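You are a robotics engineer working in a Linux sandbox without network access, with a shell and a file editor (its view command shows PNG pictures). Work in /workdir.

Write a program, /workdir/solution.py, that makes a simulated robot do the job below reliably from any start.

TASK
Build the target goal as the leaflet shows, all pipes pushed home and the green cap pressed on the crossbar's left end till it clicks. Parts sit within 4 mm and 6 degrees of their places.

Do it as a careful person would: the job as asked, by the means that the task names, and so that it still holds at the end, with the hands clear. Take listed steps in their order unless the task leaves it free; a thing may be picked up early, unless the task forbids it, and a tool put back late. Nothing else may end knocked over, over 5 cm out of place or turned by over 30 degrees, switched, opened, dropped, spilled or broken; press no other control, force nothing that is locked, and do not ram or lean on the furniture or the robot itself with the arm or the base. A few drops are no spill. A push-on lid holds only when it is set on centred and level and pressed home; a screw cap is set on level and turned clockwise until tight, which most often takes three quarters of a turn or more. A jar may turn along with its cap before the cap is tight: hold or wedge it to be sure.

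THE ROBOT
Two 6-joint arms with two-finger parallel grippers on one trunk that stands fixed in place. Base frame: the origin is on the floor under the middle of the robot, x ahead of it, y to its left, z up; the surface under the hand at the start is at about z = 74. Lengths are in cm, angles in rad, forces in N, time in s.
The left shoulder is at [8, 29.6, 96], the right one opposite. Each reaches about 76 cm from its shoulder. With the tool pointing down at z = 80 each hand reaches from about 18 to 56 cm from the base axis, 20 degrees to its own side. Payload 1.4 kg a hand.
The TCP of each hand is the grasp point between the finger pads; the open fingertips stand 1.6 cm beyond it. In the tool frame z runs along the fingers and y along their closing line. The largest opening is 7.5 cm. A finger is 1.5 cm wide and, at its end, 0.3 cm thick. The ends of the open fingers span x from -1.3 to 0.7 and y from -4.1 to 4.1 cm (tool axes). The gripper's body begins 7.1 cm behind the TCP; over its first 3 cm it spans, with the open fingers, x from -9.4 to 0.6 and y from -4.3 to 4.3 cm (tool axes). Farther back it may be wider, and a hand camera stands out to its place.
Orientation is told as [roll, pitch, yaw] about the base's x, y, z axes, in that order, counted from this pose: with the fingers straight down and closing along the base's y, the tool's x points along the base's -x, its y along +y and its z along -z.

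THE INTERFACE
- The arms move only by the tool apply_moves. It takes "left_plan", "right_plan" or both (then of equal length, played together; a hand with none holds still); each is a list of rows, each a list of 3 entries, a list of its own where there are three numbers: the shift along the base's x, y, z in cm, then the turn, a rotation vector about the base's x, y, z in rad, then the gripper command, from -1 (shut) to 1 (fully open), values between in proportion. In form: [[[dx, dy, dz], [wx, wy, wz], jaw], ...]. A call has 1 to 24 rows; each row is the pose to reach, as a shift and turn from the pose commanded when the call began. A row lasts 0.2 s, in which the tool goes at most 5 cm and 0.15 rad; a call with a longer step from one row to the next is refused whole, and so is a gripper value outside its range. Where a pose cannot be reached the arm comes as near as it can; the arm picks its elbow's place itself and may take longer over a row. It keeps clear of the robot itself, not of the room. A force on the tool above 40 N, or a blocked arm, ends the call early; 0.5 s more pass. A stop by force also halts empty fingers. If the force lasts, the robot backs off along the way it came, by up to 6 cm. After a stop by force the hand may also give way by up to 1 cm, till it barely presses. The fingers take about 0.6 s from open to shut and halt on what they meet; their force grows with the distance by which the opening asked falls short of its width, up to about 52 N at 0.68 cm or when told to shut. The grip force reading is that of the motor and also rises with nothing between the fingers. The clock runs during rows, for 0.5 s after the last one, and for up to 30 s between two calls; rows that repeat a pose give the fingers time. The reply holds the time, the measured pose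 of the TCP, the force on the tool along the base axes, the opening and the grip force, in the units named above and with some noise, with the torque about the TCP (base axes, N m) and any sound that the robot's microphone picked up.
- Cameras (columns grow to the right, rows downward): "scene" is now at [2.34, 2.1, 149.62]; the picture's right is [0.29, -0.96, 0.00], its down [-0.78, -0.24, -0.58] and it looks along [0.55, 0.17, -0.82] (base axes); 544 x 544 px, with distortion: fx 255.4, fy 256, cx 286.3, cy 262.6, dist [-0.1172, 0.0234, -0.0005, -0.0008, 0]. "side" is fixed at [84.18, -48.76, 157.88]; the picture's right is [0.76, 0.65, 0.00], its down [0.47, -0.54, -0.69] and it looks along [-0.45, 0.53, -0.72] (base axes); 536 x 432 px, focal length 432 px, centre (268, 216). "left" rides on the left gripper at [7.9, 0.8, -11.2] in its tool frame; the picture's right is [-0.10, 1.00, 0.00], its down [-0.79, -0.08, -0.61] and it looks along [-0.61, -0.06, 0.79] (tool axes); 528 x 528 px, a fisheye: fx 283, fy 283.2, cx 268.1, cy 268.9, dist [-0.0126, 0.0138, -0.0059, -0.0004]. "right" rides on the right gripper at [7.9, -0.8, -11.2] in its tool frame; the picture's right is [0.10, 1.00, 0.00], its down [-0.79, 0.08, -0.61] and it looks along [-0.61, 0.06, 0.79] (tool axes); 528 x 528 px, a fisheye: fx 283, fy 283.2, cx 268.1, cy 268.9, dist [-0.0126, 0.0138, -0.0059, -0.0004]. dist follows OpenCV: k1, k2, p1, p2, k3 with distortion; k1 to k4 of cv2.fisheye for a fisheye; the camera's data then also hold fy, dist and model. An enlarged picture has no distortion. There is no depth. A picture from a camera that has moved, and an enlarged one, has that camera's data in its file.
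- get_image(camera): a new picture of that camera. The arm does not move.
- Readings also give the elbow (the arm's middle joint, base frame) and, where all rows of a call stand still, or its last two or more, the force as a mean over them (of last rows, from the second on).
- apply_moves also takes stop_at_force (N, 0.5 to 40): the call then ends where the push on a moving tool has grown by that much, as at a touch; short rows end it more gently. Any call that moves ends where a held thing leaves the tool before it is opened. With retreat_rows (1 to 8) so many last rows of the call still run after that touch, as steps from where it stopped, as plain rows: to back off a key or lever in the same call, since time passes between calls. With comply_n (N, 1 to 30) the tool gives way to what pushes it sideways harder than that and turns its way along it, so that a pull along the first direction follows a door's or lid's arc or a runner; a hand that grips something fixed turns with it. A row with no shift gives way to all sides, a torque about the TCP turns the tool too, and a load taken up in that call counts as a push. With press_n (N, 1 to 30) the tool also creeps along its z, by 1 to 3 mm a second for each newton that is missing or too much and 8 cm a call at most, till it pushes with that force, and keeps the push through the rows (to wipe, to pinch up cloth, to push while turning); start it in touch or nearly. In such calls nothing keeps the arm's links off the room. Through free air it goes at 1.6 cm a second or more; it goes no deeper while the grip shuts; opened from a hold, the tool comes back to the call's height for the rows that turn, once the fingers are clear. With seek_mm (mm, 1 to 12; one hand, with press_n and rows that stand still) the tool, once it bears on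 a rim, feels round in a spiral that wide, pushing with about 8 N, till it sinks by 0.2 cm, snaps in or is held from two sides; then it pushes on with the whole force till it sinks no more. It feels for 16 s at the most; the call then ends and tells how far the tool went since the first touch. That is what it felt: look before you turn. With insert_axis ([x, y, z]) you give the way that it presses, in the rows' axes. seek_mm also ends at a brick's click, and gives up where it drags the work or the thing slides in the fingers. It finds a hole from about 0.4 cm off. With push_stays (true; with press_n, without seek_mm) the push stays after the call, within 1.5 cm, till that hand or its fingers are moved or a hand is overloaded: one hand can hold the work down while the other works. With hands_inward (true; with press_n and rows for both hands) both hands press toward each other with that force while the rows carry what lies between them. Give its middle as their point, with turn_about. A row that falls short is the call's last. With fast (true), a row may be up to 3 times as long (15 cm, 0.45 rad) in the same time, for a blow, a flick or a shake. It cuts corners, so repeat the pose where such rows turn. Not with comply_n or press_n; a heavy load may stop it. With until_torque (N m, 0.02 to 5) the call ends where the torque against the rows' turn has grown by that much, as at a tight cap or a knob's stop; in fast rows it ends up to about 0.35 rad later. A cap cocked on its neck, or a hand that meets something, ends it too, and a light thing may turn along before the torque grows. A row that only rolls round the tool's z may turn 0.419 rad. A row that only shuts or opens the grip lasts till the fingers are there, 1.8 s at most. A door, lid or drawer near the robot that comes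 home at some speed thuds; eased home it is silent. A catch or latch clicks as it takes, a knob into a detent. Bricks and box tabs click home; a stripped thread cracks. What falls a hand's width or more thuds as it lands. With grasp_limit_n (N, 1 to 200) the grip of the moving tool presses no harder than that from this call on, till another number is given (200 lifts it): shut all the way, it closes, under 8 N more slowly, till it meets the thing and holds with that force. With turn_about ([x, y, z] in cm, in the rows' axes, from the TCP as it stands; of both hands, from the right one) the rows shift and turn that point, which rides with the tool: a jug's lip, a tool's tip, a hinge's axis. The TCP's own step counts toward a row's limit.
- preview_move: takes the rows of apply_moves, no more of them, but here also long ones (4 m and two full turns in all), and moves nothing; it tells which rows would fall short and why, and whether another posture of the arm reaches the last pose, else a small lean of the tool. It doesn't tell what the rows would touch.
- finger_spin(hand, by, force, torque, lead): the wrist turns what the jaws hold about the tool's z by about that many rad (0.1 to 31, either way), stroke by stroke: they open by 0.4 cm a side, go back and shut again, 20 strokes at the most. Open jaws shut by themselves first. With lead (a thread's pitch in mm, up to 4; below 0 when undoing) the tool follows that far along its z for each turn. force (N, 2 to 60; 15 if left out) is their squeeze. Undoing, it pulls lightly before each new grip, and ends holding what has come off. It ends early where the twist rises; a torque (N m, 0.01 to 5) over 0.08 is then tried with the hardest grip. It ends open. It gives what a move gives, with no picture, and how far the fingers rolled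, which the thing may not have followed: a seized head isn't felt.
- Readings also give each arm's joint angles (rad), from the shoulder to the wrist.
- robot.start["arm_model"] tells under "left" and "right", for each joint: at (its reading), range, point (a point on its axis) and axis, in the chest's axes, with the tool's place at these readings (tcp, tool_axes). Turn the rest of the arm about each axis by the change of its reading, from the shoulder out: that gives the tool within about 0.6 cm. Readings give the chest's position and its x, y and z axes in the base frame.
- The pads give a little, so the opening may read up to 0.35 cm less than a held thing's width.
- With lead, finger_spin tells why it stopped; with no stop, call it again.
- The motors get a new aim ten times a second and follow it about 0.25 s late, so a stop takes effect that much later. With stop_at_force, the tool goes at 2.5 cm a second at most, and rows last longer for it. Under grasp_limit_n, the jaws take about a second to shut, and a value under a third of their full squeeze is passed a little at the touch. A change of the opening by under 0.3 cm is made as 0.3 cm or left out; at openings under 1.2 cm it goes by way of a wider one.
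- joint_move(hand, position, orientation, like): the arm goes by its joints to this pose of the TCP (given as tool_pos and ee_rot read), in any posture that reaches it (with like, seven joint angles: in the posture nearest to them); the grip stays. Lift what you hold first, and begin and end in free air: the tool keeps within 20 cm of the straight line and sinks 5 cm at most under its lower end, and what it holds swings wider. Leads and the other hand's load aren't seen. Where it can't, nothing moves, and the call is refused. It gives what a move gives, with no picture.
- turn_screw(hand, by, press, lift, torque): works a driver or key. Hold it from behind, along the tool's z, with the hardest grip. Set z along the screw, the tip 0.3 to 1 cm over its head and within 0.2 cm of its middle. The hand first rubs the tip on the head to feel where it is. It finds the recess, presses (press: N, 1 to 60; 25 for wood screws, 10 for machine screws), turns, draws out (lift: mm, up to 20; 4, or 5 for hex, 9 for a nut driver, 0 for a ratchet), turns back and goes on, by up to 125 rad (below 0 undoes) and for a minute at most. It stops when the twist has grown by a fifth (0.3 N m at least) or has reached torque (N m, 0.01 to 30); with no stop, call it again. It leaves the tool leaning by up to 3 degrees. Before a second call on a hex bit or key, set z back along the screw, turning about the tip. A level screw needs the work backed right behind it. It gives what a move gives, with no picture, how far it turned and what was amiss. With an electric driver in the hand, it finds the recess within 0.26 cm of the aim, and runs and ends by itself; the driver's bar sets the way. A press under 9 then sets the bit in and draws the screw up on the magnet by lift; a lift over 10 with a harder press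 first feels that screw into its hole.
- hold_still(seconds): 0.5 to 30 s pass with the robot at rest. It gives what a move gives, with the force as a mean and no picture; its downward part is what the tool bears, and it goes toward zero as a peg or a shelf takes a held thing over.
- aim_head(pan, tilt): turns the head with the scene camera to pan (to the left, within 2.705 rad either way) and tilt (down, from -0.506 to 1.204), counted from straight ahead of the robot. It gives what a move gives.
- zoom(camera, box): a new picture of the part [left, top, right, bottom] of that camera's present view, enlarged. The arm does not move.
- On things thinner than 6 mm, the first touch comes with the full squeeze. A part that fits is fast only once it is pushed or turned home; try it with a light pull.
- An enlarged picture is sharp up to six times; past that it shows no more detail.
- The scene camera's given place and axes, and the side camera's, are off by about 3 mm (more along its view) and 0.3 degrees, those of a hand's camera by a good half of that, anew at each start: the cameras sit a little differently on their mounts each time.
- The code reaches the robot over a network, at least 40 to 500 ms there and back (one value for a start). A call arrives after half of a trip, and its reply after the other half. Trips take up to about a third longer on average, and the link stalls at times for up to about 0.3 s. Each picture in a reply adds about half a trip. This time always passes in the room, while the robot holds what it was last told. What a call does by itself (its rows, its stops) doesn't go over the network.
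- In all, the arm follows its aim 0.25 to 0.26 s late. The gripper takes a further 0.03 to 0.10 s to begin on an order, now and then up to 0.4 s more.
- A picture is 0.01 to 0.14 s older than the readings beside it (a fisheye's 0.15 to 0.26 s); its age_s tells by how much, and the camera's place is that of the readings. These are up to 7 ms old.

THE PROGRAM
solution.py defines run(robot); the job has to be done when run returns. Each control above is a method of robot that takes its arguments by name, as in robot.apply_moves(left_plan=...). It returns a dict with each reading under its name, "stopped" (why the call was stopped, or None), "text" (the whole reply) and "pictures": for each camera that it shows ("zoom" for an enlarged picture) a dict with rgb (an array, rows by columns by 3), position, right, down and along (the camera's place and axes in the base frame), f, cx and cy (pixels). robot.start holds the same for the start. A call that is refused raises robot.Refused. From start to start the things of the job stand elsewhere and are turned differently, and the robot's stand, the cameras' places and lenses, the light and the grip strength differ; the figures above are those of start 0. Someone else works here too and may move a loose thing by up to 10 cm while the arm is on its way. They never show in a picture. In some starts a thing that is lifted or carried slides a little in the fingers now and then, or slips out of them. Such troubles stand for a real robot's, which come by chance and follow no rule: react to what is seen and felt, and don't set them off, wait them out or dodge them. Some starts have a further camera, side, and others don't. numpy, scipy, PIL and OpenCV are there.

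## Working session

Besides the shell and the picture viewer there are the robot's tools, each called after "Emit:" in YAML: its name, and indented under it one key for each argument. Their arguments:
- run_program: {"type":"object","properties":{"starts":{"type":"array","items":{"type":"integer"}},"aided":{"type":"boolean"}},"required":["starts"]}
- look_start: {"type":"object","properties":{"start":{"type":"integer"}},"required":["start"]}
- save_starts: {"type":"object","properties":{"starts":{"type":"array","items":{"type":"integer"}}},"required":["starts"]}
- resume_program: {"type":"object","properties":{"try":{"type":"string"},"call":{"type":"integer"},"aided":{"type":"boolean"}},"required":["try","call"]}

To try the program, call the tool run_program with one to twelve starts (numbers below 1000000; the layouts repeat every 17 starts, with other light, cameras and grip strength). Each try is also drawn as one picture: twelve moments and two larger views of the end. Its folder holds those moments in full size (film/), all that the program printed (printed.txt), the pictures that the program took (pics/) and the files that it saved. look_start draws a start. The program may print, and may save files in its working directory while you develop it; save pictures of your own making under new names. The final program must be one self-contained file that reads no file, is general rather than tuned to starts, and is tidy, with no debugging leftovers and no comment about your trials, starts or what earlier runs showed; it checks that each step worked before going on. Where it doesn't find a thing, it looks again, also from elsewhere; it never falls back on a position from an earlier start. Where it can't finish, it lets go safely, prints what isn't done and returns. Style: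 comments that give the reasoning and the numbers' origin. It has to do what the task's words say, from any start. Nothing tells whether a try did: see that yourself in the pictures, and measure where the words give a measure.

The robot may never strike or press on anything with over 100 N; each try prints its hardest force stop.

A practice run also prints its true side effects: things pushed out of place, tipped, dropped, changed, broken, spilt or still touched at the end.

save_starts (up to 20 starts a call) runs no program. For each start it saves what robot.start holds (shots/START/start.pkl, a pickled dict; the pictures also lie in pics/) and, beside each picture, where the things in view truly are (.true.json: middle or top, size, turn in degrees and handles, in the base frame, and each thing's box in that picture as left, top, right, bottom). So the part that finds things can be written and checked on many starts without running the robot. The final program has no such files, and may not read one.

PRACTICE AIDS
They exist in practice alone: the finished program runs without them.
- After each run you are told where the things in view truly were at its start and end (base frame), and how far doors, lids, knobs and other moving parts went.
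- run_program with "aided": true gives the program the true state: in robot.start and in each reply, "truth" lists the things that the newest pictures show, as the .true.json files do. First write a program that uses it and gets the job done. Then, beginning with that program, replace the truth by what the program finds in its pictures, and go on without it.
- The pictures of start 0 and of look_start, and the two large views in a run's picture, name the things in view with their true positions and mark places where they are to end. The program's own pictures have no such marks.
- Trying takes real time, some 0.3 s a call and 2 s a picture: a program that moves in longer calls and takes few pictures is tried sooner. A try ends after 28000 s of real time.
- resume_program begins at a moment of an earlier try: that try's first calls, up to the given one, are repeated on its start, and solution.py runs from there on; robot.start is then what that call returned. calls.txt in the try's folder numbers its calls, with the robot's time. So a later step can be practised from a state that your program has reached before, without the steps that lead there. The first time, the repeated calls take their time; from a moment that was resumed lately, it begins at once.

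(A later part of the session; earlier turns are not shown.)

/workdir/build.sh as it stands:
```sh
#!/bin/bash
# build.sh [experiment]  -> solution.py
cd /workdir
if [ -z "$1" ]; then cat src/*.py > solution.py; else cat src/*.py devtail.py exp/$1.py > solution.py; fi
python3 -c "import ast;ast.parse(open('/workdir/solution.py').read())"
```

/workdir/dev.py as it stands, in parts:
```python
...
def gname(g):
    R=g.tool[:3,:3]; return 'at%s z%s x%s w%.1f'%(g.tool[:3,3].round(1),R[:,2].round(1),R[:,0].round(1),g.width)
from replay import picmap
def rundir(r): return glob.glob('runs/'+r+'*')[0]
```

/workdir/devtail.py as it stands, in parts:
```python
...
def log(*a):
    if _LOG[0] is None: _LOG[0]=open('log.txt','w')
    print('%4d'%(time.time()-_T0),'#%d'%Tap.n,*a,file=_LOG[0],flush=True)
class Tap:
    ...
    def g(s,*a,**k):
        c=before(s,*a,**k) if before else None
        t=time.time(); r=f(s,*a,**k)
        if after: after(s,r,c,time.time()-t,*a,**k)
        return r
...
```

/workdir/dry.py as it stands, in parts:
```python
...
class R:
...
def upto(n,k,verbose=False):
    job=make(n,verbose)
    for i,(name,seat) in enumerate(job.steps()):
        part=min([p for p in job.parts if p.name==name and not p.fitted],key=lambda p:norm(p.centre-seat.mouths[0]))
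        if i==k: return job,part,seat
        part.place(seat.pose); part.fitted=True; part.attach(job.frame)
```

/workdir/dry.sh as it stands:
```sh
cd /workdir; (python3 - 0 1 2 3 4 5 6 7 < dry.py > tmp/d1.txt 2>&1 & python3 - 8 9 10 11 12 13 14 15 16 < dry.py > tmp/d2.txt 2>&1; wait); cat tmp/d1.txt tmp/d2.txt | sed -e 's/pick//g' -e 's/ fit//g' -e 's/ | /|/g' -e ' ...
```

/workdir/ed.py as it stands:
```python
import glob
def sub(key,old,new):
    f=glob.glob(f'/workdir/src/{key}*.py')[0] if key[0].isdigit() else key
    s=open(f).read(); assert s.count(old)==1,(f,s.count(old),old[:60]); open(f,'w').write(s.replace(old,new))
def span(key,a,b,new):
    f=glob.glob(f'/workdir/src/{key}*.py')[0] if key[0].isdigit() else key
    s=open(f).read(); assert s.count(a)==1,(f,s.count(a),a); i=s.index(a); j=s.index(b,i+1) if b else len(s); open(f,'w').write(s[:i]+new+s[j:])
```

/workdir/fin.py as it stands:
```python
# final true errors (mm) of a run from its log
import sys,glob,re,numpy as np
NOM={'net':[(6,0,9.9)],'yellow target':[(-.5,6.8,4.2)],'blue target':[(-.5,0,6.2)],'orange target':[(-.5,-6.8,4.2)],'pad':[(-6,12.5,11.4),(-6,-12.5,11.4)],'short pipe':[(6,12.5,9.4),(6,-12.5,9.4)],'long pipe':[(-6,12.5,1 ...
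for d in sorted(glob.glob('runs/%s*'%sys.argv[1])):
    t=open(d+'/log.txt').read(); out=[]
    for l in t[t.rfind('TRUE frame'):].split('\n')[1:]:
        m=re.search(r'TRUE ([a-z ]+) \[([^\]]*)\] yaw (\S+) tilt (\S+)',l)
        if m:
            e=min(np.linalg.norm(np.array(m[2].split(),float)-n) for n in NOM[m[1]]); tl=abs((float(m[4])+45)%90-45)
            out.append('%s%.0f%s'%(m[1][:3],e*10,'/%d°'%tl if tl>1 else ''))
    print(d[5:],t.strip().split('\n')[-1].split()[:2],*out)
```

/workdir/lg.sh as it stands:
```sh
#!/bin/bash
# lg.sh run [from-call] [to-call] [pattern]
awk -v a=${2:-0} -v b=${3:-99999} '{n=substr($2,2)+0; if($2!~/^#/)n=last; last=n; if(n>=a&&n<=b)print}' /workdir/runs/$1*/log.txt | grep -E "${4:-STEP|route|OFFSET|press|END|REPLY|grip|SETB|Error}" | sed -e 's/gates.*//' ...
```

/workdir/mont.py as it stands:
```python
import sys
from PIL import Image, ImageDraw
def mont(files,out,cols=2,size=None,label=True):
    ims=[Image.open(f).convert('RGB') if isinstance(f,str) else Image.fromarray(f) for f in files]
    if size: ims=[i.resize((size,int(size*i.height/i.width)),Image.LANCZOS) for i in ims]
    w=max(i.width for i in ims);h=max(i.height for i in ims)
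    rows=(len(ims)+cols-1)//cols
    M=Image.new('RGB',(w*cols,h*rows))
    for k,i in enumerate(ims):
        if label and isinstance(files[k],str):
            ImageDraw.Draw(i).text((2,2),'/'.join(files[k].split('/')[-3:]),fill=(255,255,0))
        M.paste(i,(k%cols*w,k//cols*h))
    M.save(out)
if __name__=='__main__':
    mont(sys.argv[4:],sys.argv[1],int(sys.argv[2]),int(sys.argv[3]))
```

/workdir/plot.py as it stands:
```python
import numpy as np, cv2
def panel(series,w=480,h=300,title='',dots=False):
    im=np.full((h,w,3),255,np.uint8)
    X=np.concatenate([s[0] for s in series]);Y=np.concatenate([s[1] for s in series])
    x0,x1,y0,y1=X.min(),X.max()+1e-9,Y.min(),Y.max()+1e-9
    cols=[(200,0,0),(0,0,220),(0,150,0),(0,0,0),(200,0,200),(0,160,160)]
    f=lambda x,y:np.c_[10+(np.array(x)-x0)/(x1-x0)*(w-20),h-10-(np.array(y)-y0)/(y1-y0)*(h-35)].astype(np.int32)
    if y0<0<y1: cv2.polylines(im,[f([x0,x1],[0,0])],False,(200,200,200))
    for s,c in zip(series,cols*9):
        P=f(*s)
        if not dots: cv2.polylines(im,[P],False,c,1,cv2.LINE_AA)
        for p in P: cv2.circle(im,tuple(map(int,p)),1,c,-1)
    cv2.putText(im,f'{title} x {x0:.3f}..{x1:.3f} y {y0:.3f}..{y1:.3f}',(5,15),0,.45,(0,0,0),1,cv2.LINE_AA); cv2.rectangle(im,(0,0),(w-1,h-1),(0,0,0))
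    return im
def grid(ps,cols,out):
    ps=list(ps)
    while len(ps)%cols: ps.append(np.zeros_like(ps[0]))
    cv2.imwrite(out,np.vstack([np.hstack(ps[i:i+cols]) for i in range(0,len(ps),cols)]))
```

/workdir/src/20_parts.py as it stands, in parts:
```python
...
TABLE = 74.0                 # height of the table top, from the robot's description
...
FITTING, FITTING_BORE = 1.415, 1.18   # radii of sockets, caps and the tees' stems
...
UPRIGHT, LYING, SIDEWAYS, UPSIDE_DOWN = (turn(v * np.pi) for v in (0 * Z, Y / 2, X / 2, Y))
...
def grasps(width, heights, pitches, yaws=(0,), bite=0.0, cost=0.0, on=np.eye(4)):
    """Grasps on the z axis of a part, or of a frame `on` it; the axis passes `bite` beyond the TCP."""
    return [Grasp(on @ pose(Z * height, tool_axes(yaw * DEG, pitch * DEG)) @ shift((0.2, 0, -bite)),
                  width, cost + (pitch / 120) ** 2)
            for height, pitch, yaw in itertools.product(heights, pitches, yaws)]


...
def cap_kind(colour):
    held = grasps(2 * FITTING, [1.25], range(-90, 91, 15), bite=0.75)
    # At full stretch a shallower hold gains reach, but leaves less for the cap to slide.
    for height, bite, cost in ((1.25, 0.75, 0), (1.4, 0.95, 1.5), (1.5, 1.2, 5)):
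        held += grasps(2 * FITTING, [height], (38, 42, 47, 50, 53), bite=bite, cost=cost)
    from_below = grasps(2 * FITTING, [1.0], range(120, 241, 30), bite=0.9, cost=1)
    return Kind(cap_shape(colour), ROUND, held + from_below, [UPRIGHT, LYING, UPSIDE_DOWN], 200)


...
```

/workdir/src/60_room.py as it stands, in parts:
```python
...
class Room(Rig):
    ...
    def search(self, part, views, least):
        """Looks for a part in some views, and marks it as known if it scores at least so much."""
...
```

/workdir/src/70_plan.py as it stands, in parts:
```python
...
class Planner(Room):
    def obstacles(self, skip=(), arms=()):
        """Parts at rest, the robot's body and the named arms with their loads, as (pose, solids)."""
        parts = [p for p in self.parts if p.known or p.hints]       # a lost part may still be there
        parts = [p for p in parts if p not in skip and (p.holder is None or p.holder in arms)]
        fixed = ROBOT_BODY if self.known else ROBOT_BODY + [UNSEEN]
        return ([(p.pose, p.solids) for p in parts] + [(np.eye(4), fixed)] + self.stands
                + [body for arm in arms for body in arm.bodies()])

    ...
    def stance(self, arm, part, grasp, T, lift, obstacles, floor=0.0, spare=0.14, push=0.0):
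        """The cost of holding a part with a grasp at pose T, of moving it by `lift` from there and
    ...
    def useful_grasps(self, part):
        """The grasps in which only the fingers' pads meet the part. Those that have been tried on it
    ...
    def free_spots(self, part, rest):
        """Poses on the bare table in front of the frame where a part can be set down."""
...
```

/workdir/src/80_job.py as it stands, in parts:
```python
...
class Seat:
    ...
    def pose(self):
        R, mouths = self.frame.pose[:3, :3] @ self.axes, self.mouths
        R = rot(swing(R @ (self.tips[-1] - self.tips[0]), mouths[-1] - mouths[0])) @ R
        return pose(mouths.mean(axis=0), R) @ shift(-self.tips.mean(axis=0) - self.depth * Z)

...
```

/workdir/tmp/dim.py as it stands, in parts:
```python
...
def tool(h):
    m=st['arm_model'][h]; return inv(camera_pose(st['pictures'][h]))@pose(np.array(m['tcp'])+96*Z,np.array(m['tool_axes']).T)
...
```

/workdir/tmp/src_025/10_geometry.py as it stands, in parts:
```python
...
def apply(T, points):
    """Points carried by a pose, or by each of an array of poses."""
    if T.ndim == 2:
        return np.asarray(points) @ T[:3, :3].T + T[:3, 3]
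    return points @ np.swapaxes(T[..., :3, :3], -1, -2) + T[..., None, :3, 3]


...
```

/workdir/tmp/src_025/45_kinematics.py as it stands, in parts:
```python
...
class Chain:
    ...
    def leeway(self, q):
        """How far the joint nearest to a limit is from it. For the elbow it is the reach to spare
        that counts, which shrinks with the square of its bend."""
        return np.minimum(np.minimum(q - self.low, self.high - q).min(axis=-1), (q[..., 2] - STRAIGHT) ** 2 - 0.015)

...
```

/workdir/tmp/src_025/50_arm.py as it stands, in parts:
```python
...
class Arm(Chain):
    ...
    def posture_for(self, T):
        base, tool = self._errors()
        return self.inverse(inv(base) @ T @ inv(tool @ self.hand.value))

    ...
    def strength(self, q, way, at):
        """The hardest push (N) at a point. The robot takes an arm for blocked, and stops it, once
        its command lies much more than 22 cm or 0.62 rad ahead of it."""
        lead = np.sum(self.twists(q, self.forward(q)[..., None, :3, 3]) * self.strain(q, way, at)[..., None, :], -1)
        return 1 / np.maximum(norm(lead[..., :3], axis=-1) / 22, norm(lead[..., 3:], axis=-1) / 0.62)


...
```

```bash
cd /workdir && cat > tmp/e2.py <<'E'
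from ed import *
sub('20','''((1.25, 0.75, 0), (1.4, 0.95, 1.5), (1.5, 1.2, 5)):
        held += grasps(2 * FITTING, [height], (38, 42, 47, 50, 53), bite=bite, cost=cost)''','''((0.75, 0.3), (0.97, 0.8), (1.2, 2.5)):
        held += grasps(2 * FITTING, [1.5], (37, 42, 46, 50, 53), bite=bite, cost=cost)''')
sub('20','for height, bite, cost in','for bite, cost in')
sub('dev.py',"""    R=g.tool[:3,:3]; return 'at%s z%s x%s w%.1f'%(g.tool[:3,3].round(1),R[:,2].round(1),R[:,0].round(1),g.width)""","""    R=g.tool[:3,:3]
    if abs(g.width-2.83)<.01 and abs(R[0,2])>.01:
        p=apply(g.tool,(-.2,0,0)); b=-p[0]/R[0,2]; return '(p%d b%.2f h%.2f)'%(round(np.degrees(np.arctan2(R[0,2],-R[2,2]))),b,p[2]+b*R[2,2])
    return 'at%s z%s x%s w%.1f'%(g.tool[:3,3].round(1),R[:,2].round(1),R[:,0].round(1),g.width)""")
E
python3 - < tmp/e2.py; time V=1 ONLY="(3,4,15)" bash dry.sh
```

```text
0 3b:L(p37 b0.75 h1.50)|bR(p42 b1.20 h1.50) 23N|gR(p30 b0.75 h1.25) put L(p37 b0.75 h1.50) NO74/56 GAP[4.0, 4.0, 4.0] lee0.21/0.22
1 3b:R(p42 b0.75 h1.50) 24N|bR(p-15 b0.75 h1.25)|gR(p30 b0.75 h1.25) put L(p37 b0.75 h1.50) NO66/47 GAP[4.0, 4.0, 4.0] lee0.29/0.27
2 3b:R(p37 b0.75 h1.50)|bR(p30 b0.75 h1.25)|gR(p42 b0.97 h1.50)>(p-90 b0.75 h1.25) NO64/69 GAP[4.0, 4.0, 4.0] lee0.92/0.18
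3 3b:R(p37 b0.75 h1.50) 27N|bR(p15 b0.75 h1.25)|gR(p30 b0.75 h1.25)>(p-90 b0.75 h1.25) NO69/67 GAP[4.0, 4.0, 4.0] lee0.80/0.17
4 3b:R(p30 b0.75 h1.25)|bR(p15 b0.75 h1.25)|gR(p-15 b0.75 h1.25) put L(p30 b0.75 h1.25) NO65/64 GAP[4.0, 4.0, 4.0] lee0.31/0.14
5 3b:R(p30 b0.75 h1.25)|bR(p15 b0.75 h1.25)|gR(p45 b0.75 h1.25)>(p-90 b0.75 h1.25) NO61/60 GAP[4.0, 4.0, 4.0] lee0.56/0.22
6 3b:R(p37 b0.75 h1.50) 26N|bR(p-30 b0.75 h1.25)|gR(p30 b0.75 h1.25) put L(p37 b0.75 h1.50) NO67/53 GAP[4.0, 4.0, 4.0] lee0.27/0.16
7 3b:R(p30 b0.75 h1.25)>(p-90 b0.75 h1.25)>(p60 b0.75 h1.25) 18N|bR(p37 b0.97 h1.50) 26N|gR(p53 b1.20 h1.50)>(p-90 b0.75 h1.25) NO74/57 27N GAP[4.0, 4.0, 0.3] lee0.89/0.22
8 3b:R(p37 b0.75 h1.50) 27N|bR(p30 b0.75 h1.25)|gR(p37 b0.75 h1.50) put L(p30 b0.75 h1.25) NO66/61 GAP[4.0, 4.0, 4.0] lee0.16/0.15
9 3b:R(p15 b0.75 h1.25) put L(p37 b0.75 h1.50) 26N|bR(p30 b0.75 h1.25)|gR(p30 b0.75 h1.25) put L(p37 b0.75 h1.50) NO72/57 GAP[4.0, 4.0, 4.0] lee0.31/0.27
10 3b:R(p37 b0.75 h1.50) 26N|bR(p30 b0.75 h1.25)|gR(p30 b0.75 h1.25) put L(p37 b0.75 h1.50) NO67/58 GAP[4.0, 4.0, 4.0] lee0.22/0.15
11 3b:R(p37 b0.75 h1.50) 27N|bR(p15 b0.75 h1.25)|gR(p-15 b0.75 h1.25) put L(p30 b0.75 h1.25) NO66/61 GAP[4.0, 4.0, 4.0] lee0.16/0.15
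12 3b:L(p42 b0.75 h1.50) 33/66|bR(p37 b0.75 h1.50)|gR(p37 b0.75 h1.50)>(p-90 b0.75 h1.25) NO77/80 GAP[4.0, 4.0, 4.0] lee0.40/0.43
13 3b:R(p30 b0.75 h1.25)|bR(p30 b0.75 h1.25)|gR(p-15 b0.75 h1.25) put L(p37 b0.75 h1.50) NO65/56 GAP[4.0, 4.0, 4.0] lee0.21/0.16
14 3b:L(p37 b0.75 h1.50)|bR(p-15 b0.75 h1.25)|gR(p37 b0.97 h1.50)>(p-75 b0.75 h1.25) NO70/84 GAP[4.0, 4.0, 4.0] lee0.55/0.34
15 3b:R(p37 b0.75 h1.50) 26N|bR(p15 b0.75 h1.25)|gR(p-15 b0.75 h1.25) put L(p30 b0.75 h1.25) NO67/62 GAP[4.0, 4.0, 4.0] lee0.16/0.16
16 3b:R(p15 b0.75 h1.25) put L(p37 b0.75 h1.50) 26N|bRat[-0.2  0.   2. ] z[ 0.  0. -1.] x[-1.  0.  0.] w2.8 put R(p30 b0.75 h1.25)|gR(p30 b0.75 h1.25) put L(p37 b0.75 h1.50) NO71/57 GAP[4.0, 4.0, 4.0] lee0.31/0.27
real	1m54.573s
user	3m30.973s
sys	0m0.356s
```

```bash
cd /workdir && cat > tmp/e2.py <<'E'
from ed import *
sub('20','''(1.2, 2.5)):
        held += grasps(2 * FITTING, [1.5], (37, 42, 46, 50, 53), bite=bite, cost=cost)''','''(1.2, 2.2)):
        held += grasps(2 * FITTING, [1.5], (37, 42, 46, 49, 51, 53, 55), bite=bite, cost=cost)''')
E
python3 - < tmp/e2.py; (V=1 ONLY="(3,4,15)" python3 - 7 < dry.py & V=1 ONLY="(3,4)" python3 - 0 < dry.py; wait); cat tmp/pokes.py | head -30
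```

```text
0 3b:pickL(p37 b0.75 h1.50) fit 25/84 | 4b:pickR(p42 b1.20 h1.50) fit 19/84 23N
7 3b:pickR(p30 b0.75 h1.25) pass(p-90 b0.75 h1.25) pass(p60 b0.75 h1.25) fit 18/85 18N | 4b:pickR(p37 b0.97 h1.50) fit 24/88 26N | 15g:pickR(p53 b1.20 h1.50) pass(p-90 b0.75 h1.25) fit NO74/57 27N GAP[4.0, 4.0, 0.3] lee0.89/0.22 zl[ 0.5  0.  -0.9] zr[ 0.4  0.7 -0.6]
import glob,re,sys,collections,numpy as np
out=collections.defaultdict(list)
for d in sorted(glob.glob('runs/02[2-9]*')+glob.glob('runs/03*')):
    name=None;seq=[]
    for l in open(d+'/log.txt'):
        m=re.search(r'STEP \d+ (.*)',l)
        if m or 'DONE' in l:
            if name: out[name.split()[-1]].append((d[5:],seq))
            name=m and m[1];seq=[]
        m=re.search(r'OFFSET \[([^\]]*)\].*gates (\S+)',l)
        if m:
            v=np.array(m[1].split(),float); h=v[2]-float(m[2])
            if h<0.12: seq.append('%d/%d'%(h*100,np.hypot(*v[:2])*100))
for n,rs in out.items():
    print(n,' | '.join(' '.join(s[:7]) for d,s in rs))
```

```bash
cd /workdir && cat > tmp/forces.py <<'E'
import glob,re,sys,collections,numpy as np
out=collections.defaultdict(list)
for d in sorted(glob.glob('runs/02[0-9]*')+glob.glob('runs/03*')):
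    name=None;seq=[]
    try: f=open(d+'/log.txt')
    except: continue
    for l in f:
        m=re.search(r'STEP \d+ (.*)',l)
        if m or 'DONE' in l:
            if name and len(seq)>2:
                s=np.array(seq); drop=s[:-1,1]-s[1:,1]; k=np.flatnonzero(drop>0.5)
                out[name].append(int(s[k[-1]+1,0]) if len(k) else 0)
            name=m and m[1];seq=[]
        m=re.search(r'press (\S+) F \[[^\]]*\] \[([^\]]*)\]',l)
        if m: seq.append((float(m[1]),float(m[2].split()[2])))
for n,v in out.items(): print(n,sorted(collections.Counter(v).items()))
E
python3 - < tmp/forces.py; cat > tmp/l7.py <<'E'
from dry import *
job,part,seat=upto(7,3)
ob=job.obstacles(skip=[part])
for g in job.useful_grasps(part):
    for a in job.arms:
        c,t=job.stance(a,part,g,seat.pose,seat.lift,ob,0,0.14,32)
        if t is not None:
            q=a.posture_for(seat.pose@t@g.tool)
            sp=job.free_spots(part,UPRIGHT)[0]
            print(a.name,gname(g),round(c,2),a.strength(q,-Z,seat.pose[:3,3]).round(1),a.leeway(q).round(2),job.stance(a,part,g,sp,3*Z,ob,TABLE+.9,.14)[0])
E
python3 - < tmp/l7.py
```

```text
short pipe [(4, 1), (12, 3), (16, 12), (20, 11), (24, 2), (27, 1), (28, 10)]
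net [(0, 16), (4, 4)]
black cap [(0, 16), (4, 7), (8, 15), (12, 1)]
yellow target [(0, 12), (4, 6)]
orange target [(0, 11), (4, 7)]
blue target [(0, 14), (4, 4)]
long pipe [(12, 1), (16, 11), (20, 16), (23, 1), (24, 5), (27, 1), (28, 1)]
pad [(0, 32), (4, 4)]
tee [(12, 7), (16, 14), (20, 11), (24, 2)]
crossbar [(4, 1)]
green cap [(0, 2), (4, 1), (8, 11)]
left (p45 b0.75 h1.25) 4.61 22.8 0.42 inf
left (p60 b0.75 h1.25) 4.54 22.4 0.69 inf
right (p60 b0.75 h1.25) 8.27 18.0 0.38 inf
left (p75 b0.75 h1.25) 4.08 24.0 0.29 inf
right (p75 b0.75 h1.25) 7.95 18.1 0.73 inf
left (p90 b0.75 h1.25) 6.42 20.2 0.49 inf
right (p90 b0.75 h1.25) 10.11 16.3 0.65 inf
left (p46 b0.75 h1.50) 4.93 22.5 0.47 12.898334182227437
left (p49 b0.75 h1.50) 4.71 22.7 0.48 23.69411811975465
left (p51 b0.75 h1.50) 4.9 22.2 0.6 32.87102498146941
left (p53 b0.75 h1.50) 4.9 23.6 0.37 44.071726095269966
left (p55 b0.75 h1.50) 4.5 23.3 0.43 inf
left (p46 b0.97 h1.50) 5.36 22.5 0.49 11.528341090605938
left (p49 b0.97 h1.50) 5.24 22.6 0.5 21.758915123842204
left (p51 b0.97 h1.50) 5.44 22.1 0.62 30.606652961996478
left (p53 b0.97 h1.50) 5.29 23.5 0.38 41.502742871262086
left (p55 b0.97 h1.50) 5.02 23.2 0.44 inf
left (p46 b1.20 h1.50) 6.76 22.3 0.51 11.1231853484407
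left (p49 b1.20 h1.50) 6.67 22.5 0.51 20.746674324334524
left (p51 b1.20 h1.50) 6.88 21.9 0.63 29.23961324934661
left (p53 b1.20 h1.50) 6.57 23.5 0.36 39.806736377007454
left (p55 b1.20 h1.50) 6.43 23.1 0.46 inf
```

```bash
cd /workdir && time bash dry.sh
```

```text
0 0s:L 33/70 44/51|sL> 23N|nR>|bL|bR 23N|yL|oL|bR 33/57|lL 32/66 33/65|lL 27N|pL|pL|tL|tL|cL> [s35 a34] [s37 a19]|gR put L NO74/56 GAP[4.0, 4.0, 4.0] lee0.21/0.22
1 0s:L 33/64|sL>|nR|bR 24N|bR|yR|oR|bR 24/58|lL 27N|lL 27N|pL|pL|tR|tR|cR [s40 a21] [s74 a27]|gR put L NO66/47 GAP[4.0, 4.0, 4.0] lee0.29/0.27
2 0s:L 25/59|sL|nR|bR|bR|yR 33/78|oR 33/84|bR 33/58|lL>|lL 24N|pL|pL|tR|tR|cL> [s45 a35] [s45 a20]|gR> NO64/69 GAP[4.0, 4.0, 4.0] lee0.92/0.18
3 0s:R|sL>|nR|bR|bR|yR 33/73|oR|bR 25/52|lL|lR 33/56|pL|pR|tR|tR|cR [s39 a26] [s37 a11]|gR> NO69/66 GAP[4.0, 4.0, 4.0] lee0.80/0.17
4 0s:L|sR 33/64 33/63|nR|bR|bR|yR|oR|bR 25/52|lR 25N|lL 21N|pL|pL|tR|tR|cR [s42 a25] [s74 a34]|gR put L NO66/57 GAP[4.0, 4.0, 4.0] lee0.29/0.14
5 0s:L|sL 27N|nR|bR|bR|yR 33/78|oR 33/85|bR 33/84|lL>|lL>|pL|pL|tR|tR put R|cR [s87 a33] [s74 a16]|gR(3s)> NO61/60 GAP[4.0, 4.0, 4.0] lee0.56/0.22
6 0s:L|sL>|nR>|bR 26N|bR|yR 33/83|oR|bR 25/53|lL 27N|lL 25N|pL|pL|tR put L|tR|cR [s40 a27] [s76 a34]|gR put L NO67/53 GAP[4.0, 4.0, 4.0] lee0.27/0.17
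7 0s:L> 18N|sL> 33/54 27N|nR|bR>> 18N|bR 26N|yR|oR|bR 25/54|lL 33/57|lR 33/64|pL|pL put R|tR put L 26N|tR|cR [s36 a0] [s34 a29]|gR> NO74/57 27N GAP[4.0, 4.0, -0.0] lee0.89/0.24
8 0s:L|sL>|nR|bR 27N|bR|yR|oR 32/79|bR 25/51|lL 33/68|lR 33/56|pL|pL|tR|tR|cR [s39 a38] [s41 a24]|gR put L NO67/61 GAP[4.0, 4.0, 4.0] lee0.17/0.16
9 0s:L> 22N|sL>|nR|bR put L 26N|bR|yR 32/85|oR|bR 24/54|lL|lR 33/52 44/55|pL|pL|tR put L|tR|cR [s37 a1] [s35 a30]|gR put L NO72/57 GAP[4.0, 4.0, 4.0] lee0.31/0.29
10 0s:L|sL>|nR|bR 26N|bR|yR|oR 33/78|bR 25/51|lL 33/65|lR 33/55|pL|pL|tR|tR|cL> [s43 a8] [s40 a23]|gR put L NO67/52 GAP[4.0, 4.0, 4.0] lee0.21/0.16
11 0s:L|sL>|nR>|bR 27N|bR|yR 33/82|oR|bR 24/52|lL 21N|lL 22N|pL|pL|tR|tR|cR [s40 a39] [s42 a25]|gR put L NO66/61 GAP[4.0, 4.0, 4.0] lee0.16/0.16
12 0s:L|sL>|nR>|bL 33/74|bR|yL|oL|bR 24/57|lL|lL|pL|pL|tL|tR|cL> [s38 a0] [s33 a15]|gR> NO77/80 GAP[4.0, 4.0, 4.0] lee0.40/0.43
13 0s:L|sL>|nR|bR|bR|yR 32/85|oR|bR 32/55|lL>|lL 24N|pL|pL|tR|tR|cR [s75 a59] 25/57 [s42 a16]|gR put L NO66/56 GAP[4.0, 4.0, 4.0] lee0.21/0.16
14 0s:L 33/64|sL>|nR|bL|bR|yR 33/80|oR 33/67|bR 33/57|lL 43/65|lL|pL|pL|tL 26N|tR|cL> [s44 a5] [s40 a20]|gR> NO70/84 GAP[4.0, 4.0, 4.0] lee0.55/0.34
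15 0s:L 33/56|sR 33/54|nR|bR 26N|bR|yR 33/84|oR|bR 25/57|lL 27N|lL 24N|pL|pL|tL|tR put R|cL> [s43 a17] [s40 a17]|gR put L NO67/62 GAP[4.0, 4.0, 4.0] lee0.16/0.17
16 0s:L> 22N|sL>|nR|bR put L 26N|bR put R|yR 33/85|oR|bR 25/54|lL|lR 33/52 44/55|pL|pL|tR put L|tR|cL> [s35 a15] [s34 a30]|gR put L NO71/57 GAP[4.0, 4.0, 4.0] lee0.31/0.29
real	6m36.111s
user	12m5.415s
sys	0m0.550s
```

```bash
cd /workdir && ./build.sh f1 && df -h . | tail -1 && du -sh runs
```

```text
/dev/vda        252G  3.5G   78G   5% /
1.9G	runs
```

Emit:
run_program:
  starts: [84,82,75,68,78,76]
  aided: true

```text
start 84: the program ran to its end; ended at 2344 s after 1208 calls; force stops 0; side effects: none; picture: runs/026_start84/film.png
truly, at the start (base frame, cm): goal frame middle [54.8, -5.1, 76.9], turned -89.0 degrees; long pipe middle [41.3, 22.6, 76.9], turned -90.0 degrees; short pipe middle [59.8, 22.6, 76.9], turned -90.0 degrees; post pad middle [36.9, 33.7, 80.1], turned 73.0 degrees; tee fitting middle [36.8, -28.0, 77.3], turned -90.0 degrees; slip cap middle [53.3, -33.9, 75.7], turned -104.0 degrees; long pipe middle [41.3, 17.1, 76.9], turned -90.0 degrees; short pipe middle [59.8, 17.1, 76.9], turned -90.0 degrees; post pad middle [51.8, 41.7, 79.5], turned -112.0 degrees; tee fitting middle [44.3, -28.0, 77.3], turned -90.0 degrees; slip cap middle [57.3, -28.0, 75.7], turned -90.0 degrees; net panel middle [49.2, -50.3, 78.0], turned 176.0 degrees; yellow target middle [49.8, -36.5, 78.4], turned -90.0 degrees; blue target middle [59.8, -36.5, 80.4], turned -90.0 degrees; orange target middle [39.8, -36.5, 78.4], turned -90.0 degrees; crossbar middle [49.8, 28.1, 76.9], turned -90.0 degrees
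truly, at the end (base frame, cm): goal frame middle [54.8, -5.1, 76.9], turned -89.0 degrees; long pipe middle [48.9, -17.7, 85.4], turned 74.0 degrees; short pipe middle [61.0, -17.5, 83.4], turned -157.0 degrees; post pad middle [48.7, 7.3, 85.4], turned -18.0 degrees; tee fitting middle [48.8, -17.8, 94.2], turned -90.0 degrees; slip cap middle [61.0, -17.5, 89.2], turned -41.0 degrees; long pipe middle [48.6, 7.3, 85.4], turned 135.0 degrees; short pipe middle [60.6, 7.5, 83.4], turned -156.0 degrees; post pad middle [49.0, -17.6, 85.4], turned -175.0 degrees; tee fitting middle [48.5, 7.4, 94.2], turned -89.0 degrees; slip cap middle [60.6, 7.5, 89.2], turned -89.0 degrees; net panel middle [60.9, -5.0, 83.9], turned -89.0 degrees; yellow target middle [54.2, 1.7, 78.2], turned -89.0 degrees; blue target middle [54.3, -5.1, 80.2], turned -89.0 degrees; orange target middle [54.4, -11.9, 78.2], turned -89.0 degrees; crossbar middle [48.7, -5.4, 95.3], turned -179.0 degrees
missing [] setbacks []

start 82: the program ran to its end; ended at 1930 s after 1071 calls; force stops 0; side effects: none; picture: runs/026_start82/film.png
truly, at the start (base frame, cm): goal frame middle [46.5, 4.9, 76.9], turned -99.0 degrees; long pipe middle [38.6, 32.3, 76.9], turned -91.0 degrees; short pipe middle [57.1, 32.1, 76.9], turned -91.0 degrees; post pad middle [38.3, 51.3, 79.5], turned 27.0 degrees; tee fitting middle [31.8, -18.0, 77.3], turned -90.0 degrees; slip cap middle [46.3, -18.0, 75.7], turned -90.0 degrees; long pipe middle [38.5, 26.8, 76.9], turned -91.0 degrees; short pipe middle [57.0, 26.6, 76.9], turned -91.0 degrees; post pad middle [49.7, 52.3, 79.5], turned 68.0 degrees; tee fitting middle [39.3, -18.0, 77.3], turned -90.0 degrees; slip cap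 middle [48.5, -23.9, 75.7], turned 111.0 degrees; net panel middle [44.8, -33.5, 78.6], turned 0.0 degrees; yellow target middle [44.8, -26.5, 78.4], turned -90.0 degrees; blue target middle [54.8, -26.5, 80.4], turned -90.0 degrees; orange target middle [34.8, -26.5, 78.4], turned -90.0 degrees; crossbar middle [47.2, 37.7, 76.9], turned -91.0 degrees
truly, at the end (base frame, cm): goal frame middle [46.5, 4.9, 76.9], turned -99.0 degrees; long pipe middle [38.5, -6.5, 85.4], turned 117.0 degrees; short pipe middle [50.5, -8.3, 83.4], turned -163.0 degrees; post pad middle [42.4, 18.3, 85.4], turned -33.0 degrees; tee fitting middle [38.4, -6.4, 94.2], turned -98.0 degrees; slip cap middle [54.3, 16.3, 89.2], turned -86.0 degrees; long pipe middle [42.4, 18.2, 85.4], turned 148.0 degrees; short pipe middle [54.3, 16.4, 83.4], turned 144.0 degrees; post pad middle [38.6, -6.5, 85.4], turned -15.0 degrees; tee fitting middle [42.4, 18.2, 94.2], turned -98.0 degrees; slip cap middle [50.5, -8.3, 89.2], turned 166.0 degrees; net panel middle [52.4, 4.0, 83.9], turned 81.0 degrees; yellow target middle [47.0, 11.7, 78.2], turned -99.0 degrees; blue target middle [45.9, 5.0, 80.2], turned -99.0 degrees; orange target middle [44.9, -1.7, 78.2], turned -99.0 degrees; crossbar middle [40.4, 5.8, 95.3], turned 171.0 degrees
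missing [] setbacks [287]

start 75: the program ran to its end; ended at 2362 s after 1297 calls; force stops 0; side effects: none; picture: runs/026_start75/film.png
truly, at the start (base frame, cm): goal frame middle [58.7, -6.1, 76.9], turned -90.0 degrees; long pipe middle [46.3, 22.6, 76.9], turned -90.0 degrees; short pipe middle [64.8, 22.6, 76.9], turned -90.0 degrees; post pad middle [39.6, 34.8, 80.1], turned 162.0 degrees; tee fitting middle [41.8, -28.0, 77.3], turned -90.0 degrees; slip cap middle [58.7, -32.5, 75.7], turned 1.0 degrees; long pipe middle [46.3, 17.1, 76.9], turned -90.0 degrees; short pipe middle [64.8, 17.1, 76.9], turned -90.0 degrees; post pad middle [44.8, 42.0, 79.5], turned -136.0 degrees; tee fitting middle [49.3, -28.0, 77.3], turned -90.0 degrees; slip cap middle [64.9, -29.4, 75.7], turned -173.0 degrees; net panel middle [54.8, -43.5, 78.6], turned 0.0 degrees; yellow target middle [54.8, -36.5, 78.4], turned -90.0 degrees; blue target middle [64.8, -36.5, 80.4], turned -90.0 degrees; orange target middle [44.8, -36.5, 78.4], turned -90.0 degrees; crossbar middle [54.8, 28.1, 76.9], turned -90.0 degrees
truly, at the end (base frame, cm): goal frame middle [58.7, -6.1, 76.9], turned -90.0 degrees; long pipe middle [52.6, -18.6, 85.4], turned 65.0 degrees; short pipe middle [64.6, -18.7, 83.4], turned -120.0 degrees; post pad middle [52.8, 6.4, 85.4], turned 69.0 degrees; tee fitting middle [52.6, -18.6, 94.2], turned -91.0 degrees; slip cap middle [64.6, -18.7, 89.2], turned -25.0 degrees; long pipe middle [52.8, 6.4, 85.4], turned 134.0 degrees; short pipe middle [64.8, 6.3, 83.4], turned -63.0 degrees; post pad middle [52.6, -18.6, 85.4], turned 152.0 degrees; tee fitting middle [52.7, 6.5, 94.2], turned -90.0 degrees; slip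 cap middle [64.8, 6.3, 89.2], turned -97.0 degrees; net panel middle [64.7, -6.2, 83.9], turned 90.0 degrees; yellow target middle [58.3, 0.7, 78.2], turned -91.0 degrees; blue target middle [58.2, -6.2, 80.2], turned -90.0 degrees; orange target middle [58.1, -13.0, 78.2], turned -91.0 degrees; crossbar middle [52.7, -6.2, 95.4], turned 180.0 degrees
missing [] setbacks [281, 1044, 1062, 1079]

start 68: the program ran to its end; ended at 2077 s after 1029 calls; force stops 0; side effects: none; picture: runs/026_start68/film.png
truly, at the start (base frame, cm): goal frame middle [54.4, 10.5, 76.9], turned -85.0 degrees; long pipe middle [36.3, 37.6, 76.9], turned -90.0 degrees; short pipe middle [54.8, 37.6, 76.9], turned -90.0 degrees; post pad middle [35.1, 54.7, 79.5], turned -30.0 degrees; tee fitting middle [31.8, -13.0, 77.3], turned -90.0 degrees; slip cap middle [46.3, -13.0, 75.7], turned -90.0 degrees; long pipe middle [36.3, 32.1, 76.9], turned -90.0 degrees; short pipe middle [54.8, 32.1, 76.9], turned -90.0 degrees; post pad middle [56.9, 49.9, 80.1], turned -101.0 degrees; tee fitting middle [39.3, -13.0, 77.3], turned -90.0 degrees; slip cap middle [51.7, -12.4, 75.7], turned 61.0 degrees; net panel middle [44.8, -28.5, 78.6], turned 0.0 degrees; yellow target middle [44.8, -21.5, 78.4], turned -90.0 degrees; blue target middle [54.8, -21.5, 80.4], turned -90.0 degrees; orange target middle [34.8, -21.5, 78.4], turned -90.0 degrees; crossbar middle [44.8, 43.1, 76.9], turned -90.0 degrees
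truly, at the end (base frame, cm): goal frame middle [54.4, 10.5, 76.9], turned -85.0 degrees; long pipe middle [49.4, -2.4, 85.4], turned 135.0 degrees; short pipe middle [61.4, -1.5, 83.4], turned 165.0 degrees; post pad middle [49.4, -2.4, 85.4], turned -145.0 degrees; tee fitting middle [49.3, -2.4, 94.2], turned -85.0 degrees; slip cap middle [61.4, -1.5, 89.2], turned -81.0 degrees; long pipe middle [47.2, 22.4, 85.4], turned 163.0 degrees; short pipe middle [59.3, 23.4, 83.4], turned 159.0 degrees; post pad middle [47.3, 22.3, 85.4], turned -123.0 degrees; tee fitting middle [47.2, 22.3, 94.2], turned -85.0 degrees; slip cap middle [59.3, 23.4, 89.2], turned 45.0 degrees; net panel middle [60.4, 11.0, 83.9], turned 95.0 degrees; yellow target middle [53.3, 17.2, 78.2], turned -85.0 degrees; blue target middle [53.8, 10.4, 80.2], turned -85.0 degrees; orange target middle [54.4, 3.6, 78.2], turned -85.0 degrees; crossbar middle [48.2, 9.9, 95.3], turned -175.0 degrees
missing [] setbacks [333]

start 78: the program ran to its end; ended at 2520 s after 1177 calls; force stops 0; side effects: none; picture: runs/026_start78/film.png
truly, at the start (base frame, cm): goal frame middle [46.0, -6.0, 76.9], turned -96.0 degrees; long pipe middle [37.5, 23.1, 76.9], turned -90.0 degrees; short pipe middle [56.0, 23.2, 76.9], turned -90.0 degrees; post pad middle [32.5, 34.3, 80.1], turned 24.0 degrees; tee fitting middle [31.8, -28.0, 77.3], turned -90.0 degrees; slip cap middle [44.7, -28.4, 75.7], turned 167.0 degrees; long pipe middle [37.5, 17.6, 76.9], turned -90.0 degrees; short pipe middle [56.0, 17.7, 76.9], turned -90.0 degrees; post pad middle [42.4, 34.8, 80.1], turned 175.0 degrees; tee fitting middle [39.3, -28.0, 77.3], turned -90.0 degrees; slip cap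 middle [50.2, -32.4, 75.7], turned 180.0 degrees; net panel middle [44.8, -43.5, 78.6], turned 0.0 degrees; yellow target middle [44.8, -36.5, 78.4], turned -90.0 degrees; blue target middle [54.8, -36.5, 80.4], turned -90.0 degrees; orange target middle [34.8, -36.5, 78.4], turned -90.0 degrees; crossbar middle [45.9, 28.7, 76.9], turned -90.0 degrees
truly, at the end (base frame, cm): goal frame middle [46.0, -6.0, 76.9], turned -96.0 degrees; long pipe middle [38.8, -17.8, 85.4], turned 72.0 degrees; short pipe middle [50.8, -19.0, 83.4], turned -169.0 degrees; post pad middle [38.9, -17.8, 85.4], turned -86.0 degrees; tee fitting middle [38.8, -17.8, 94.2], turned -96.0 degrees; slip cap middle [53.2, 5.9, 89.2], turned 129.0 degrees; long pipe middle [41.4, 7.0, 85.4], turned 130.0 degrees; short pipe middle [53.2, 5.9, 83.4], turned 132.0 degrees; post pad middle [41.3, 7.0, 85.4], turned 112.0 degrees; tee fitting middle [41.4, 7.0, 94.2], turned -96.0 degrees; slip cap middle [50.8, -19.0, 89.2], turned -79.0 degrees; net panel middle [52.0, -6.6, 83.9], turned 84.0 degrees; yellow target middle [46.2, 0.8, 78.2], turned -96.0 degrees; blue target middle [45.5, -6.0, 80.2], turned -96.0 degrees; orange target middle [44.8, -12.7, 78.2], turned 84.0 degrees; crossbar middle [40.1, -5.8, 95.3], turned -6.0 degrees
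Giving up: the green cap is nowhere to be seen
missing ['green cap'] setbacks [862, 952, 963, 1035, 1105, 1174]

start 76: the program ran to its end; ended at 1812 s after 1058 calls; force stops 0; side effects: none; picture: runs/026_start76/film.png
truly, at the start (base frame, cm): goal frame middle [44.8, -5.4, 76.9], turned -95.0 degrees; long pipe middle [36.1, 21.1, 76.9], turned -90.0 degrees; short pipe middle [54.6, 21.2, 76.9], turned -90.0 degrees; post pad middle [46.1, 42.3, 79.5], turned -55.0 degrees; tee fitting middle [31.8, -28.0, 77.3], turned -90.0 degrees; slip cap middle [50.0, -33.0, 75.7], turned 169.0 degrees; long pipe middle [36.1, 15.6, 76.9], turned -90.0 degrees; short pipe middle [54.6, 15.7, 76.9], turned -90.0 degrees; post pad middle [38.4, 40.8, 79.5], turned -112.0 degrees; tee fitting middle [39.3, -28.0, 77.3], turned -90.0 degrees; slip cap middle [52.3, -28.0, 75.7], turned -90.0 degrees; net panel middle [44.8, -43.5, 78.6], turned 0.0 degrees; yellow target middle [44.8, -36.5, 78.4], turned -90.0 degrees; blue target middle [54.8, -36.5, 80.4], turned -90.0 degrees; orange target middle [34.8, -36.5, 78.4], turned -90.0 degrees; crossbar middle [44.6, 26.6, 76.9], turned -90.0 degrees
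truly, at the end (base frame, cm): goal frame middle [44.8, -5.4, 76.9], turned -95.0 degrees; long pipe middle [37.7, -17.3, 85.4], turned 49.0 degrees; short pipe middle [49.6, -18.4, 83.4], turned -162.0 degrees; post pad middle [37.7, -17.3, 85.4], turned -121.0 degrees; tee fitting middle [37.6, -17.3, 94.2], turned -95.0 degrees; slip cap middle [49.5, -18.4, 89.2], turned -70.0 degrees; long pipe middle [39.8, 7.6, 85.4], turned 129.0 degrees; short pipe middle [51.8, 6.5, 83.4], turned 135.0 degrees; post pad middle [39.9, 7.5, 85.4], turned -153.0 degrees; tee fitting middle [39.7, 7.6, 94.2], turned -95.0 degrees; slip cap middle [51.9, 6.5, 89.2], turned -77.0 degrees; net panel middle [50.7, -6.0, 83.9], turned 85.0 degrees; yellow target middle [44.8, 1.4, 78.2], turned -96.0 degrees; blue target middle [44.2, -5.4, 80.2], turned -95.0 degrees; orange target middle [43.6, -12.1, 78.2], turned -95.0 degrees; crossbar middle [38.6, -5.0, 95.3], turned -5.0 degrees
missing [] setbacks []
```

```bash
cd /workdir; python3 - 026 < fin.py; grep -E "SETB|LOST|REPLY" runs/026*/log.txt | cut -c6-200; ls runs/026_start78 | head -5; ls runs/026_start78/pics | wc -l
```

```text
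026_start68 ['3826', '#1029'] net0 yel0 blu1 ora1 pad1 pad1 sho1 sho1 cro3 lon1 lon1 tee2 tee2 bla1 bla1
026_start75 ['4358', '#1297'] net1 yel1 blu1 ora1 pad1 pad1 sho1 sho1 cro1 lon1 lon1 tee1 tee1 bla1 bla1
026_start76 ['3697', '#1058'] net1 yel1 blu1 ora1 pad1 pad0 sho1 sho1 cro3 lon1 lon0 tee1 tee2 bla0 bla2
026_start78 ['4651', '#1177'] net0 yel0 blu0 ora0 pad2 pad1 sho1 sho1 cro4 lon1 lon1 tee1 tee1 bla1 bla1
026_start82 ['3740', '#1071'] net0 yel1 blu1 ora1 pad2 pad0 sho1 sho1 cro2 lon1 lon1 tee2 tee1 bla1 bla1
026_start84 ['4292', '#1208'] net1 yel0 blu0 ora0 pad1 pad1 sho0 sho0 cro2 lon0 lon1 tee2 tee1 bla0 bla0
026_start68/log.txt:1388 #333 SETBACK the yellow target is not home
026_start68/log.txt:3442 #912   REPLY ['heard: snap'] None
026_start75/log.txt:1189 #281 SETBACK something keeps the fingers from the black cap
026_start75/log.txt:3497 #1044 SETBACK something keeps the fingers from the green cap
026_start75/log.txt:3552 #1062 SETBACK something keeps the fingers from the green cap
026_start75/log.txt:3602 #1079 SETBACK the fingers missed the green cap
026_start75/log.txt:3858 #1140   REPLY ['heard: snap'] None
026_start76/log.txt:3340 #943   REPLY ['heard: snap'] None
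026_start78/log.txt:1279 #290 LOST blue target [ 54.59 -36.78  80.09]
026_start78/log.txt:3280 #862   REPLY ['heard: thud', 'stopped in row 5 (left hand): the held thing left the tool; the commanded pose is now the measured one'] stopped in row 5 (left hand): the h
026_start78/log.txt:3280 #862 SETBACK stopped in row 5 (left hand): the held thing left the tool; the commanded pose is now the measured one
026_start78/log.txt:3282 #864 LOST green cap [ 29.69   4.19 105.01]
026_start78/log.txt:3787 #952 SETBACK the green cap does not go in
026_start78/log.txt:3856 #963   REPLY ['heard: thud', 'stopped in row 24 (left hand): the held thing left the tool; the commanded pose is now the measured one'] stopped in row 24 (left hand): the
026_start78/log.txt:3856 #963 SETBACK stopped in row 24 (left hand): the held thing left the tool; the commanded pose is now the measured one
026_start78/log.txt:3857 #964   REPLY ['heard: thud'] None
026_start78/log.txt:3859 #965 LOST green cap [28.96 -3.36 95.49]
026_start78/log.txt:4123 #1035 SETBACK the green cap is nowhere to be seen
026_start78/log.txt:4372 #1105 SETBACK the green cap is nowhere to be seen
026_start78/log.txt:4641 #1174 SETBACK the green cap is nowhere to be seen
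026_start82/log.txt:1207 #287 SETBACK the black cap cannot be made out at its place
026_start82/log.txt:3338 #946   REPLY ['heard: snap'] None
026_start84/log.txt:3610 #1001   REPLY ['heard: snap'] None
calls.pkl
calls.txt
cp_0026.pkl
cp_0074.pkl
cp_0149.pkl
1072
```

```bash
cd /workdir && W=210 ./lg.sh 026_start78 815 970 | cut -c1-210
```

```text
#819 OFFSET [ 0.06 -0.07 5.72] [-0.06 -0.2 0. ] 
#825 grip right (4.53,) 4.53 0.1
#829 END [ 0. -0.08 0.04] [-0.12 -0.14 0. ]
#830 STEP 15 green cap
#831 route green cap [ 60.34 -26.66 75.36] pick right at[-0.5 0. 1.8] z[ 0.5 0. -0.9] x[-0.9 0. -0.5] w2.8 1.3s
#841 grip right (0, 200) 2.76 54.0
#843 route green cap [ 60.45 -26.69 79.72] put 1.0s
#849 grip right (4.56,) 4.56 0.1
#850 route green cap [31.7 -6.22 75.03] pick left at[-0.6 0. 2. ] z[ 0.6 0. -0.8] x[-0.8 0. -0.6] w2.8 1.6s
#858 grip left (0, 200) 2.73 54.2
#860 route green cap [32.05 -5.99 79.42] fit 0.8s
#862 REPLY ['heard: thud', 'stopped in row 5 (left hand): the held thing left the tool; the commanded pose is now the measured one'] stopped in row 5 (left hand): the held thing left the tool; the commanded pos
#862 SETBACK stopped in row 5 (left hand): the held thing left the tool; the commanded pose is now the measured one
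#864 grip left (0, 200) 0.0 39.4
#865 grip left (1.8,) 1.8 0.0
#872 route green cap [ 28.96 -14.73 74.74] pick left at[-0.7 0. 2.2] z[ 0.6 0. -0.8] x[-0.8 0. -0.6] w2.8 1.3s
#880 grip left (0, 200) 2.73 53.9
#882 route green cap [ 29.14 -14.53 79.34] fit 0.8s
#894 grip right (0, 200) 2.75 53.9
#897 OFFSET [-0.18 0.2 5.73] [ 1.76 0.7 -0. ] 
#900 OFFSET [ 0.35 -0.06 3.11] [ 1.31 0.25 -0. ] 
#903 OFFSET [0.11 0.14 2.28] [ 0.25 0.03 -0. ] 
#906 OFFSET [0.17 0.05 2.22] [-0.04 -0.39 0. ] 
#908 press 4 F [-0.2 2.5 -0.5] [0.25 0.08 1.81] [-0.15 -0.66 0. ] 2.71
#910 OFFSET [0.12 0.08 2.02] [ 0. -0.83 0. ] 
#912 press 4 F [-0.5 2.2 -0.6] [0.06 0.06 2. ] [-0.05 -0.9 0. ] 2.71
#914 OFFSET [-0.01 0.09 2.05] [-0.04 -0.87 0. ] 
#917 OFFSET [ 0.19 -0.12 2.07] [-0.56 -0.01 0. ] 
#919 press 4 F [-0.4 1.9 -0.5] [0.01 0.09 2.01] [ 0.02 -0.58 0. ] 2.71
#921 OFFSET [0.05 0.11 2.07] [ 0.15 -0.69 0. ] 
#923 press 4 F [-1.5 1.6 -0.9] [-0.01 -0.07 2.06] [ 0.22 -0.71 0. ] 2.71
#925 OFFSET [-0.06 -0.05 2.08] [ 0.23 -0.69 0. ] 
#927 press 4 F [-0.8 2.4 -0.5] [-0. -0.08 2.01] [ 0.38 -0.69 0. ] 2.71
#929 OFFSET [-0.01 -0.07 2.07] [ 0.45 -0.77 0. ] 
#932 OFFSET [ 0.17 -0.14 2.07] [ 0.56 -0.13 0. ] 
#934 press 4 F [-0.4 2. 0.1] [ 0.17 -0.1 2. ] [ 0.71 -0.64 0. ] 2.71
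#936 OFFSET [0.13 0.01 2.08] [ 0.86 -0.69 0. ] 
#938 press 4 F [-1.5 2.2 -1.2] [ 0.07 -0.03 2.02] [ 0.5 -0.79 0. ] 2.71
#940 OFFSET [-0. -0.06 2.06] [ 0.43 -0.79 0. ] 
#942 press 4 F [-1. 2.4 -0.2] [-0.02 -0.11 2.06] [ 0.44 -0.61 0. ] 2.71
#944 OFFSET [ 0. -0.07 2.06] [ 0.48 -0.59 0. ] 
#947 OFFSET [ 0.22 -0.05 2.07] [ 0.92 0. -0. ] 
#949 press 4 F [ 0.4 3.2 -0.5] [ 0.28 -0.02 2. ] [ 0.33 -0.59 0. ] 2.71
#951 OFFSET [0.24 0. 2.05] [ 0.43 -0.65 0. ] 
#952 SETBACK the green cap does not go in
#953 grip left (0, 200) 2.71 53.9
#954 grip right (0, 200) 2.73 54.4
#958 grip right (4.53,) 4.53 0.0
#960 route green cap [42.14 13.87 95.11] pass at[0.7 0. 1.6] z[-1. 0. -0.3] x[-0.3 0. 1. ] w2.8 2.1s
#963 REPLY ['heard: thud', 'stopped in row 24 (left hand): the held thing left the tool; the commanded pose is now the measured one'] stopped in row 24 (left hand): the held thing left the tool; the commanded p
#963 SETBACK stopped in row 24 (left hand): the held thing left the tool; the commanded pose is now the measured one
#964 REPLY ['heard: thud'] None
#965 grip left (0, 200) 0.0 41.6
#966 grip left (1.8,) 1.8 0.0
```

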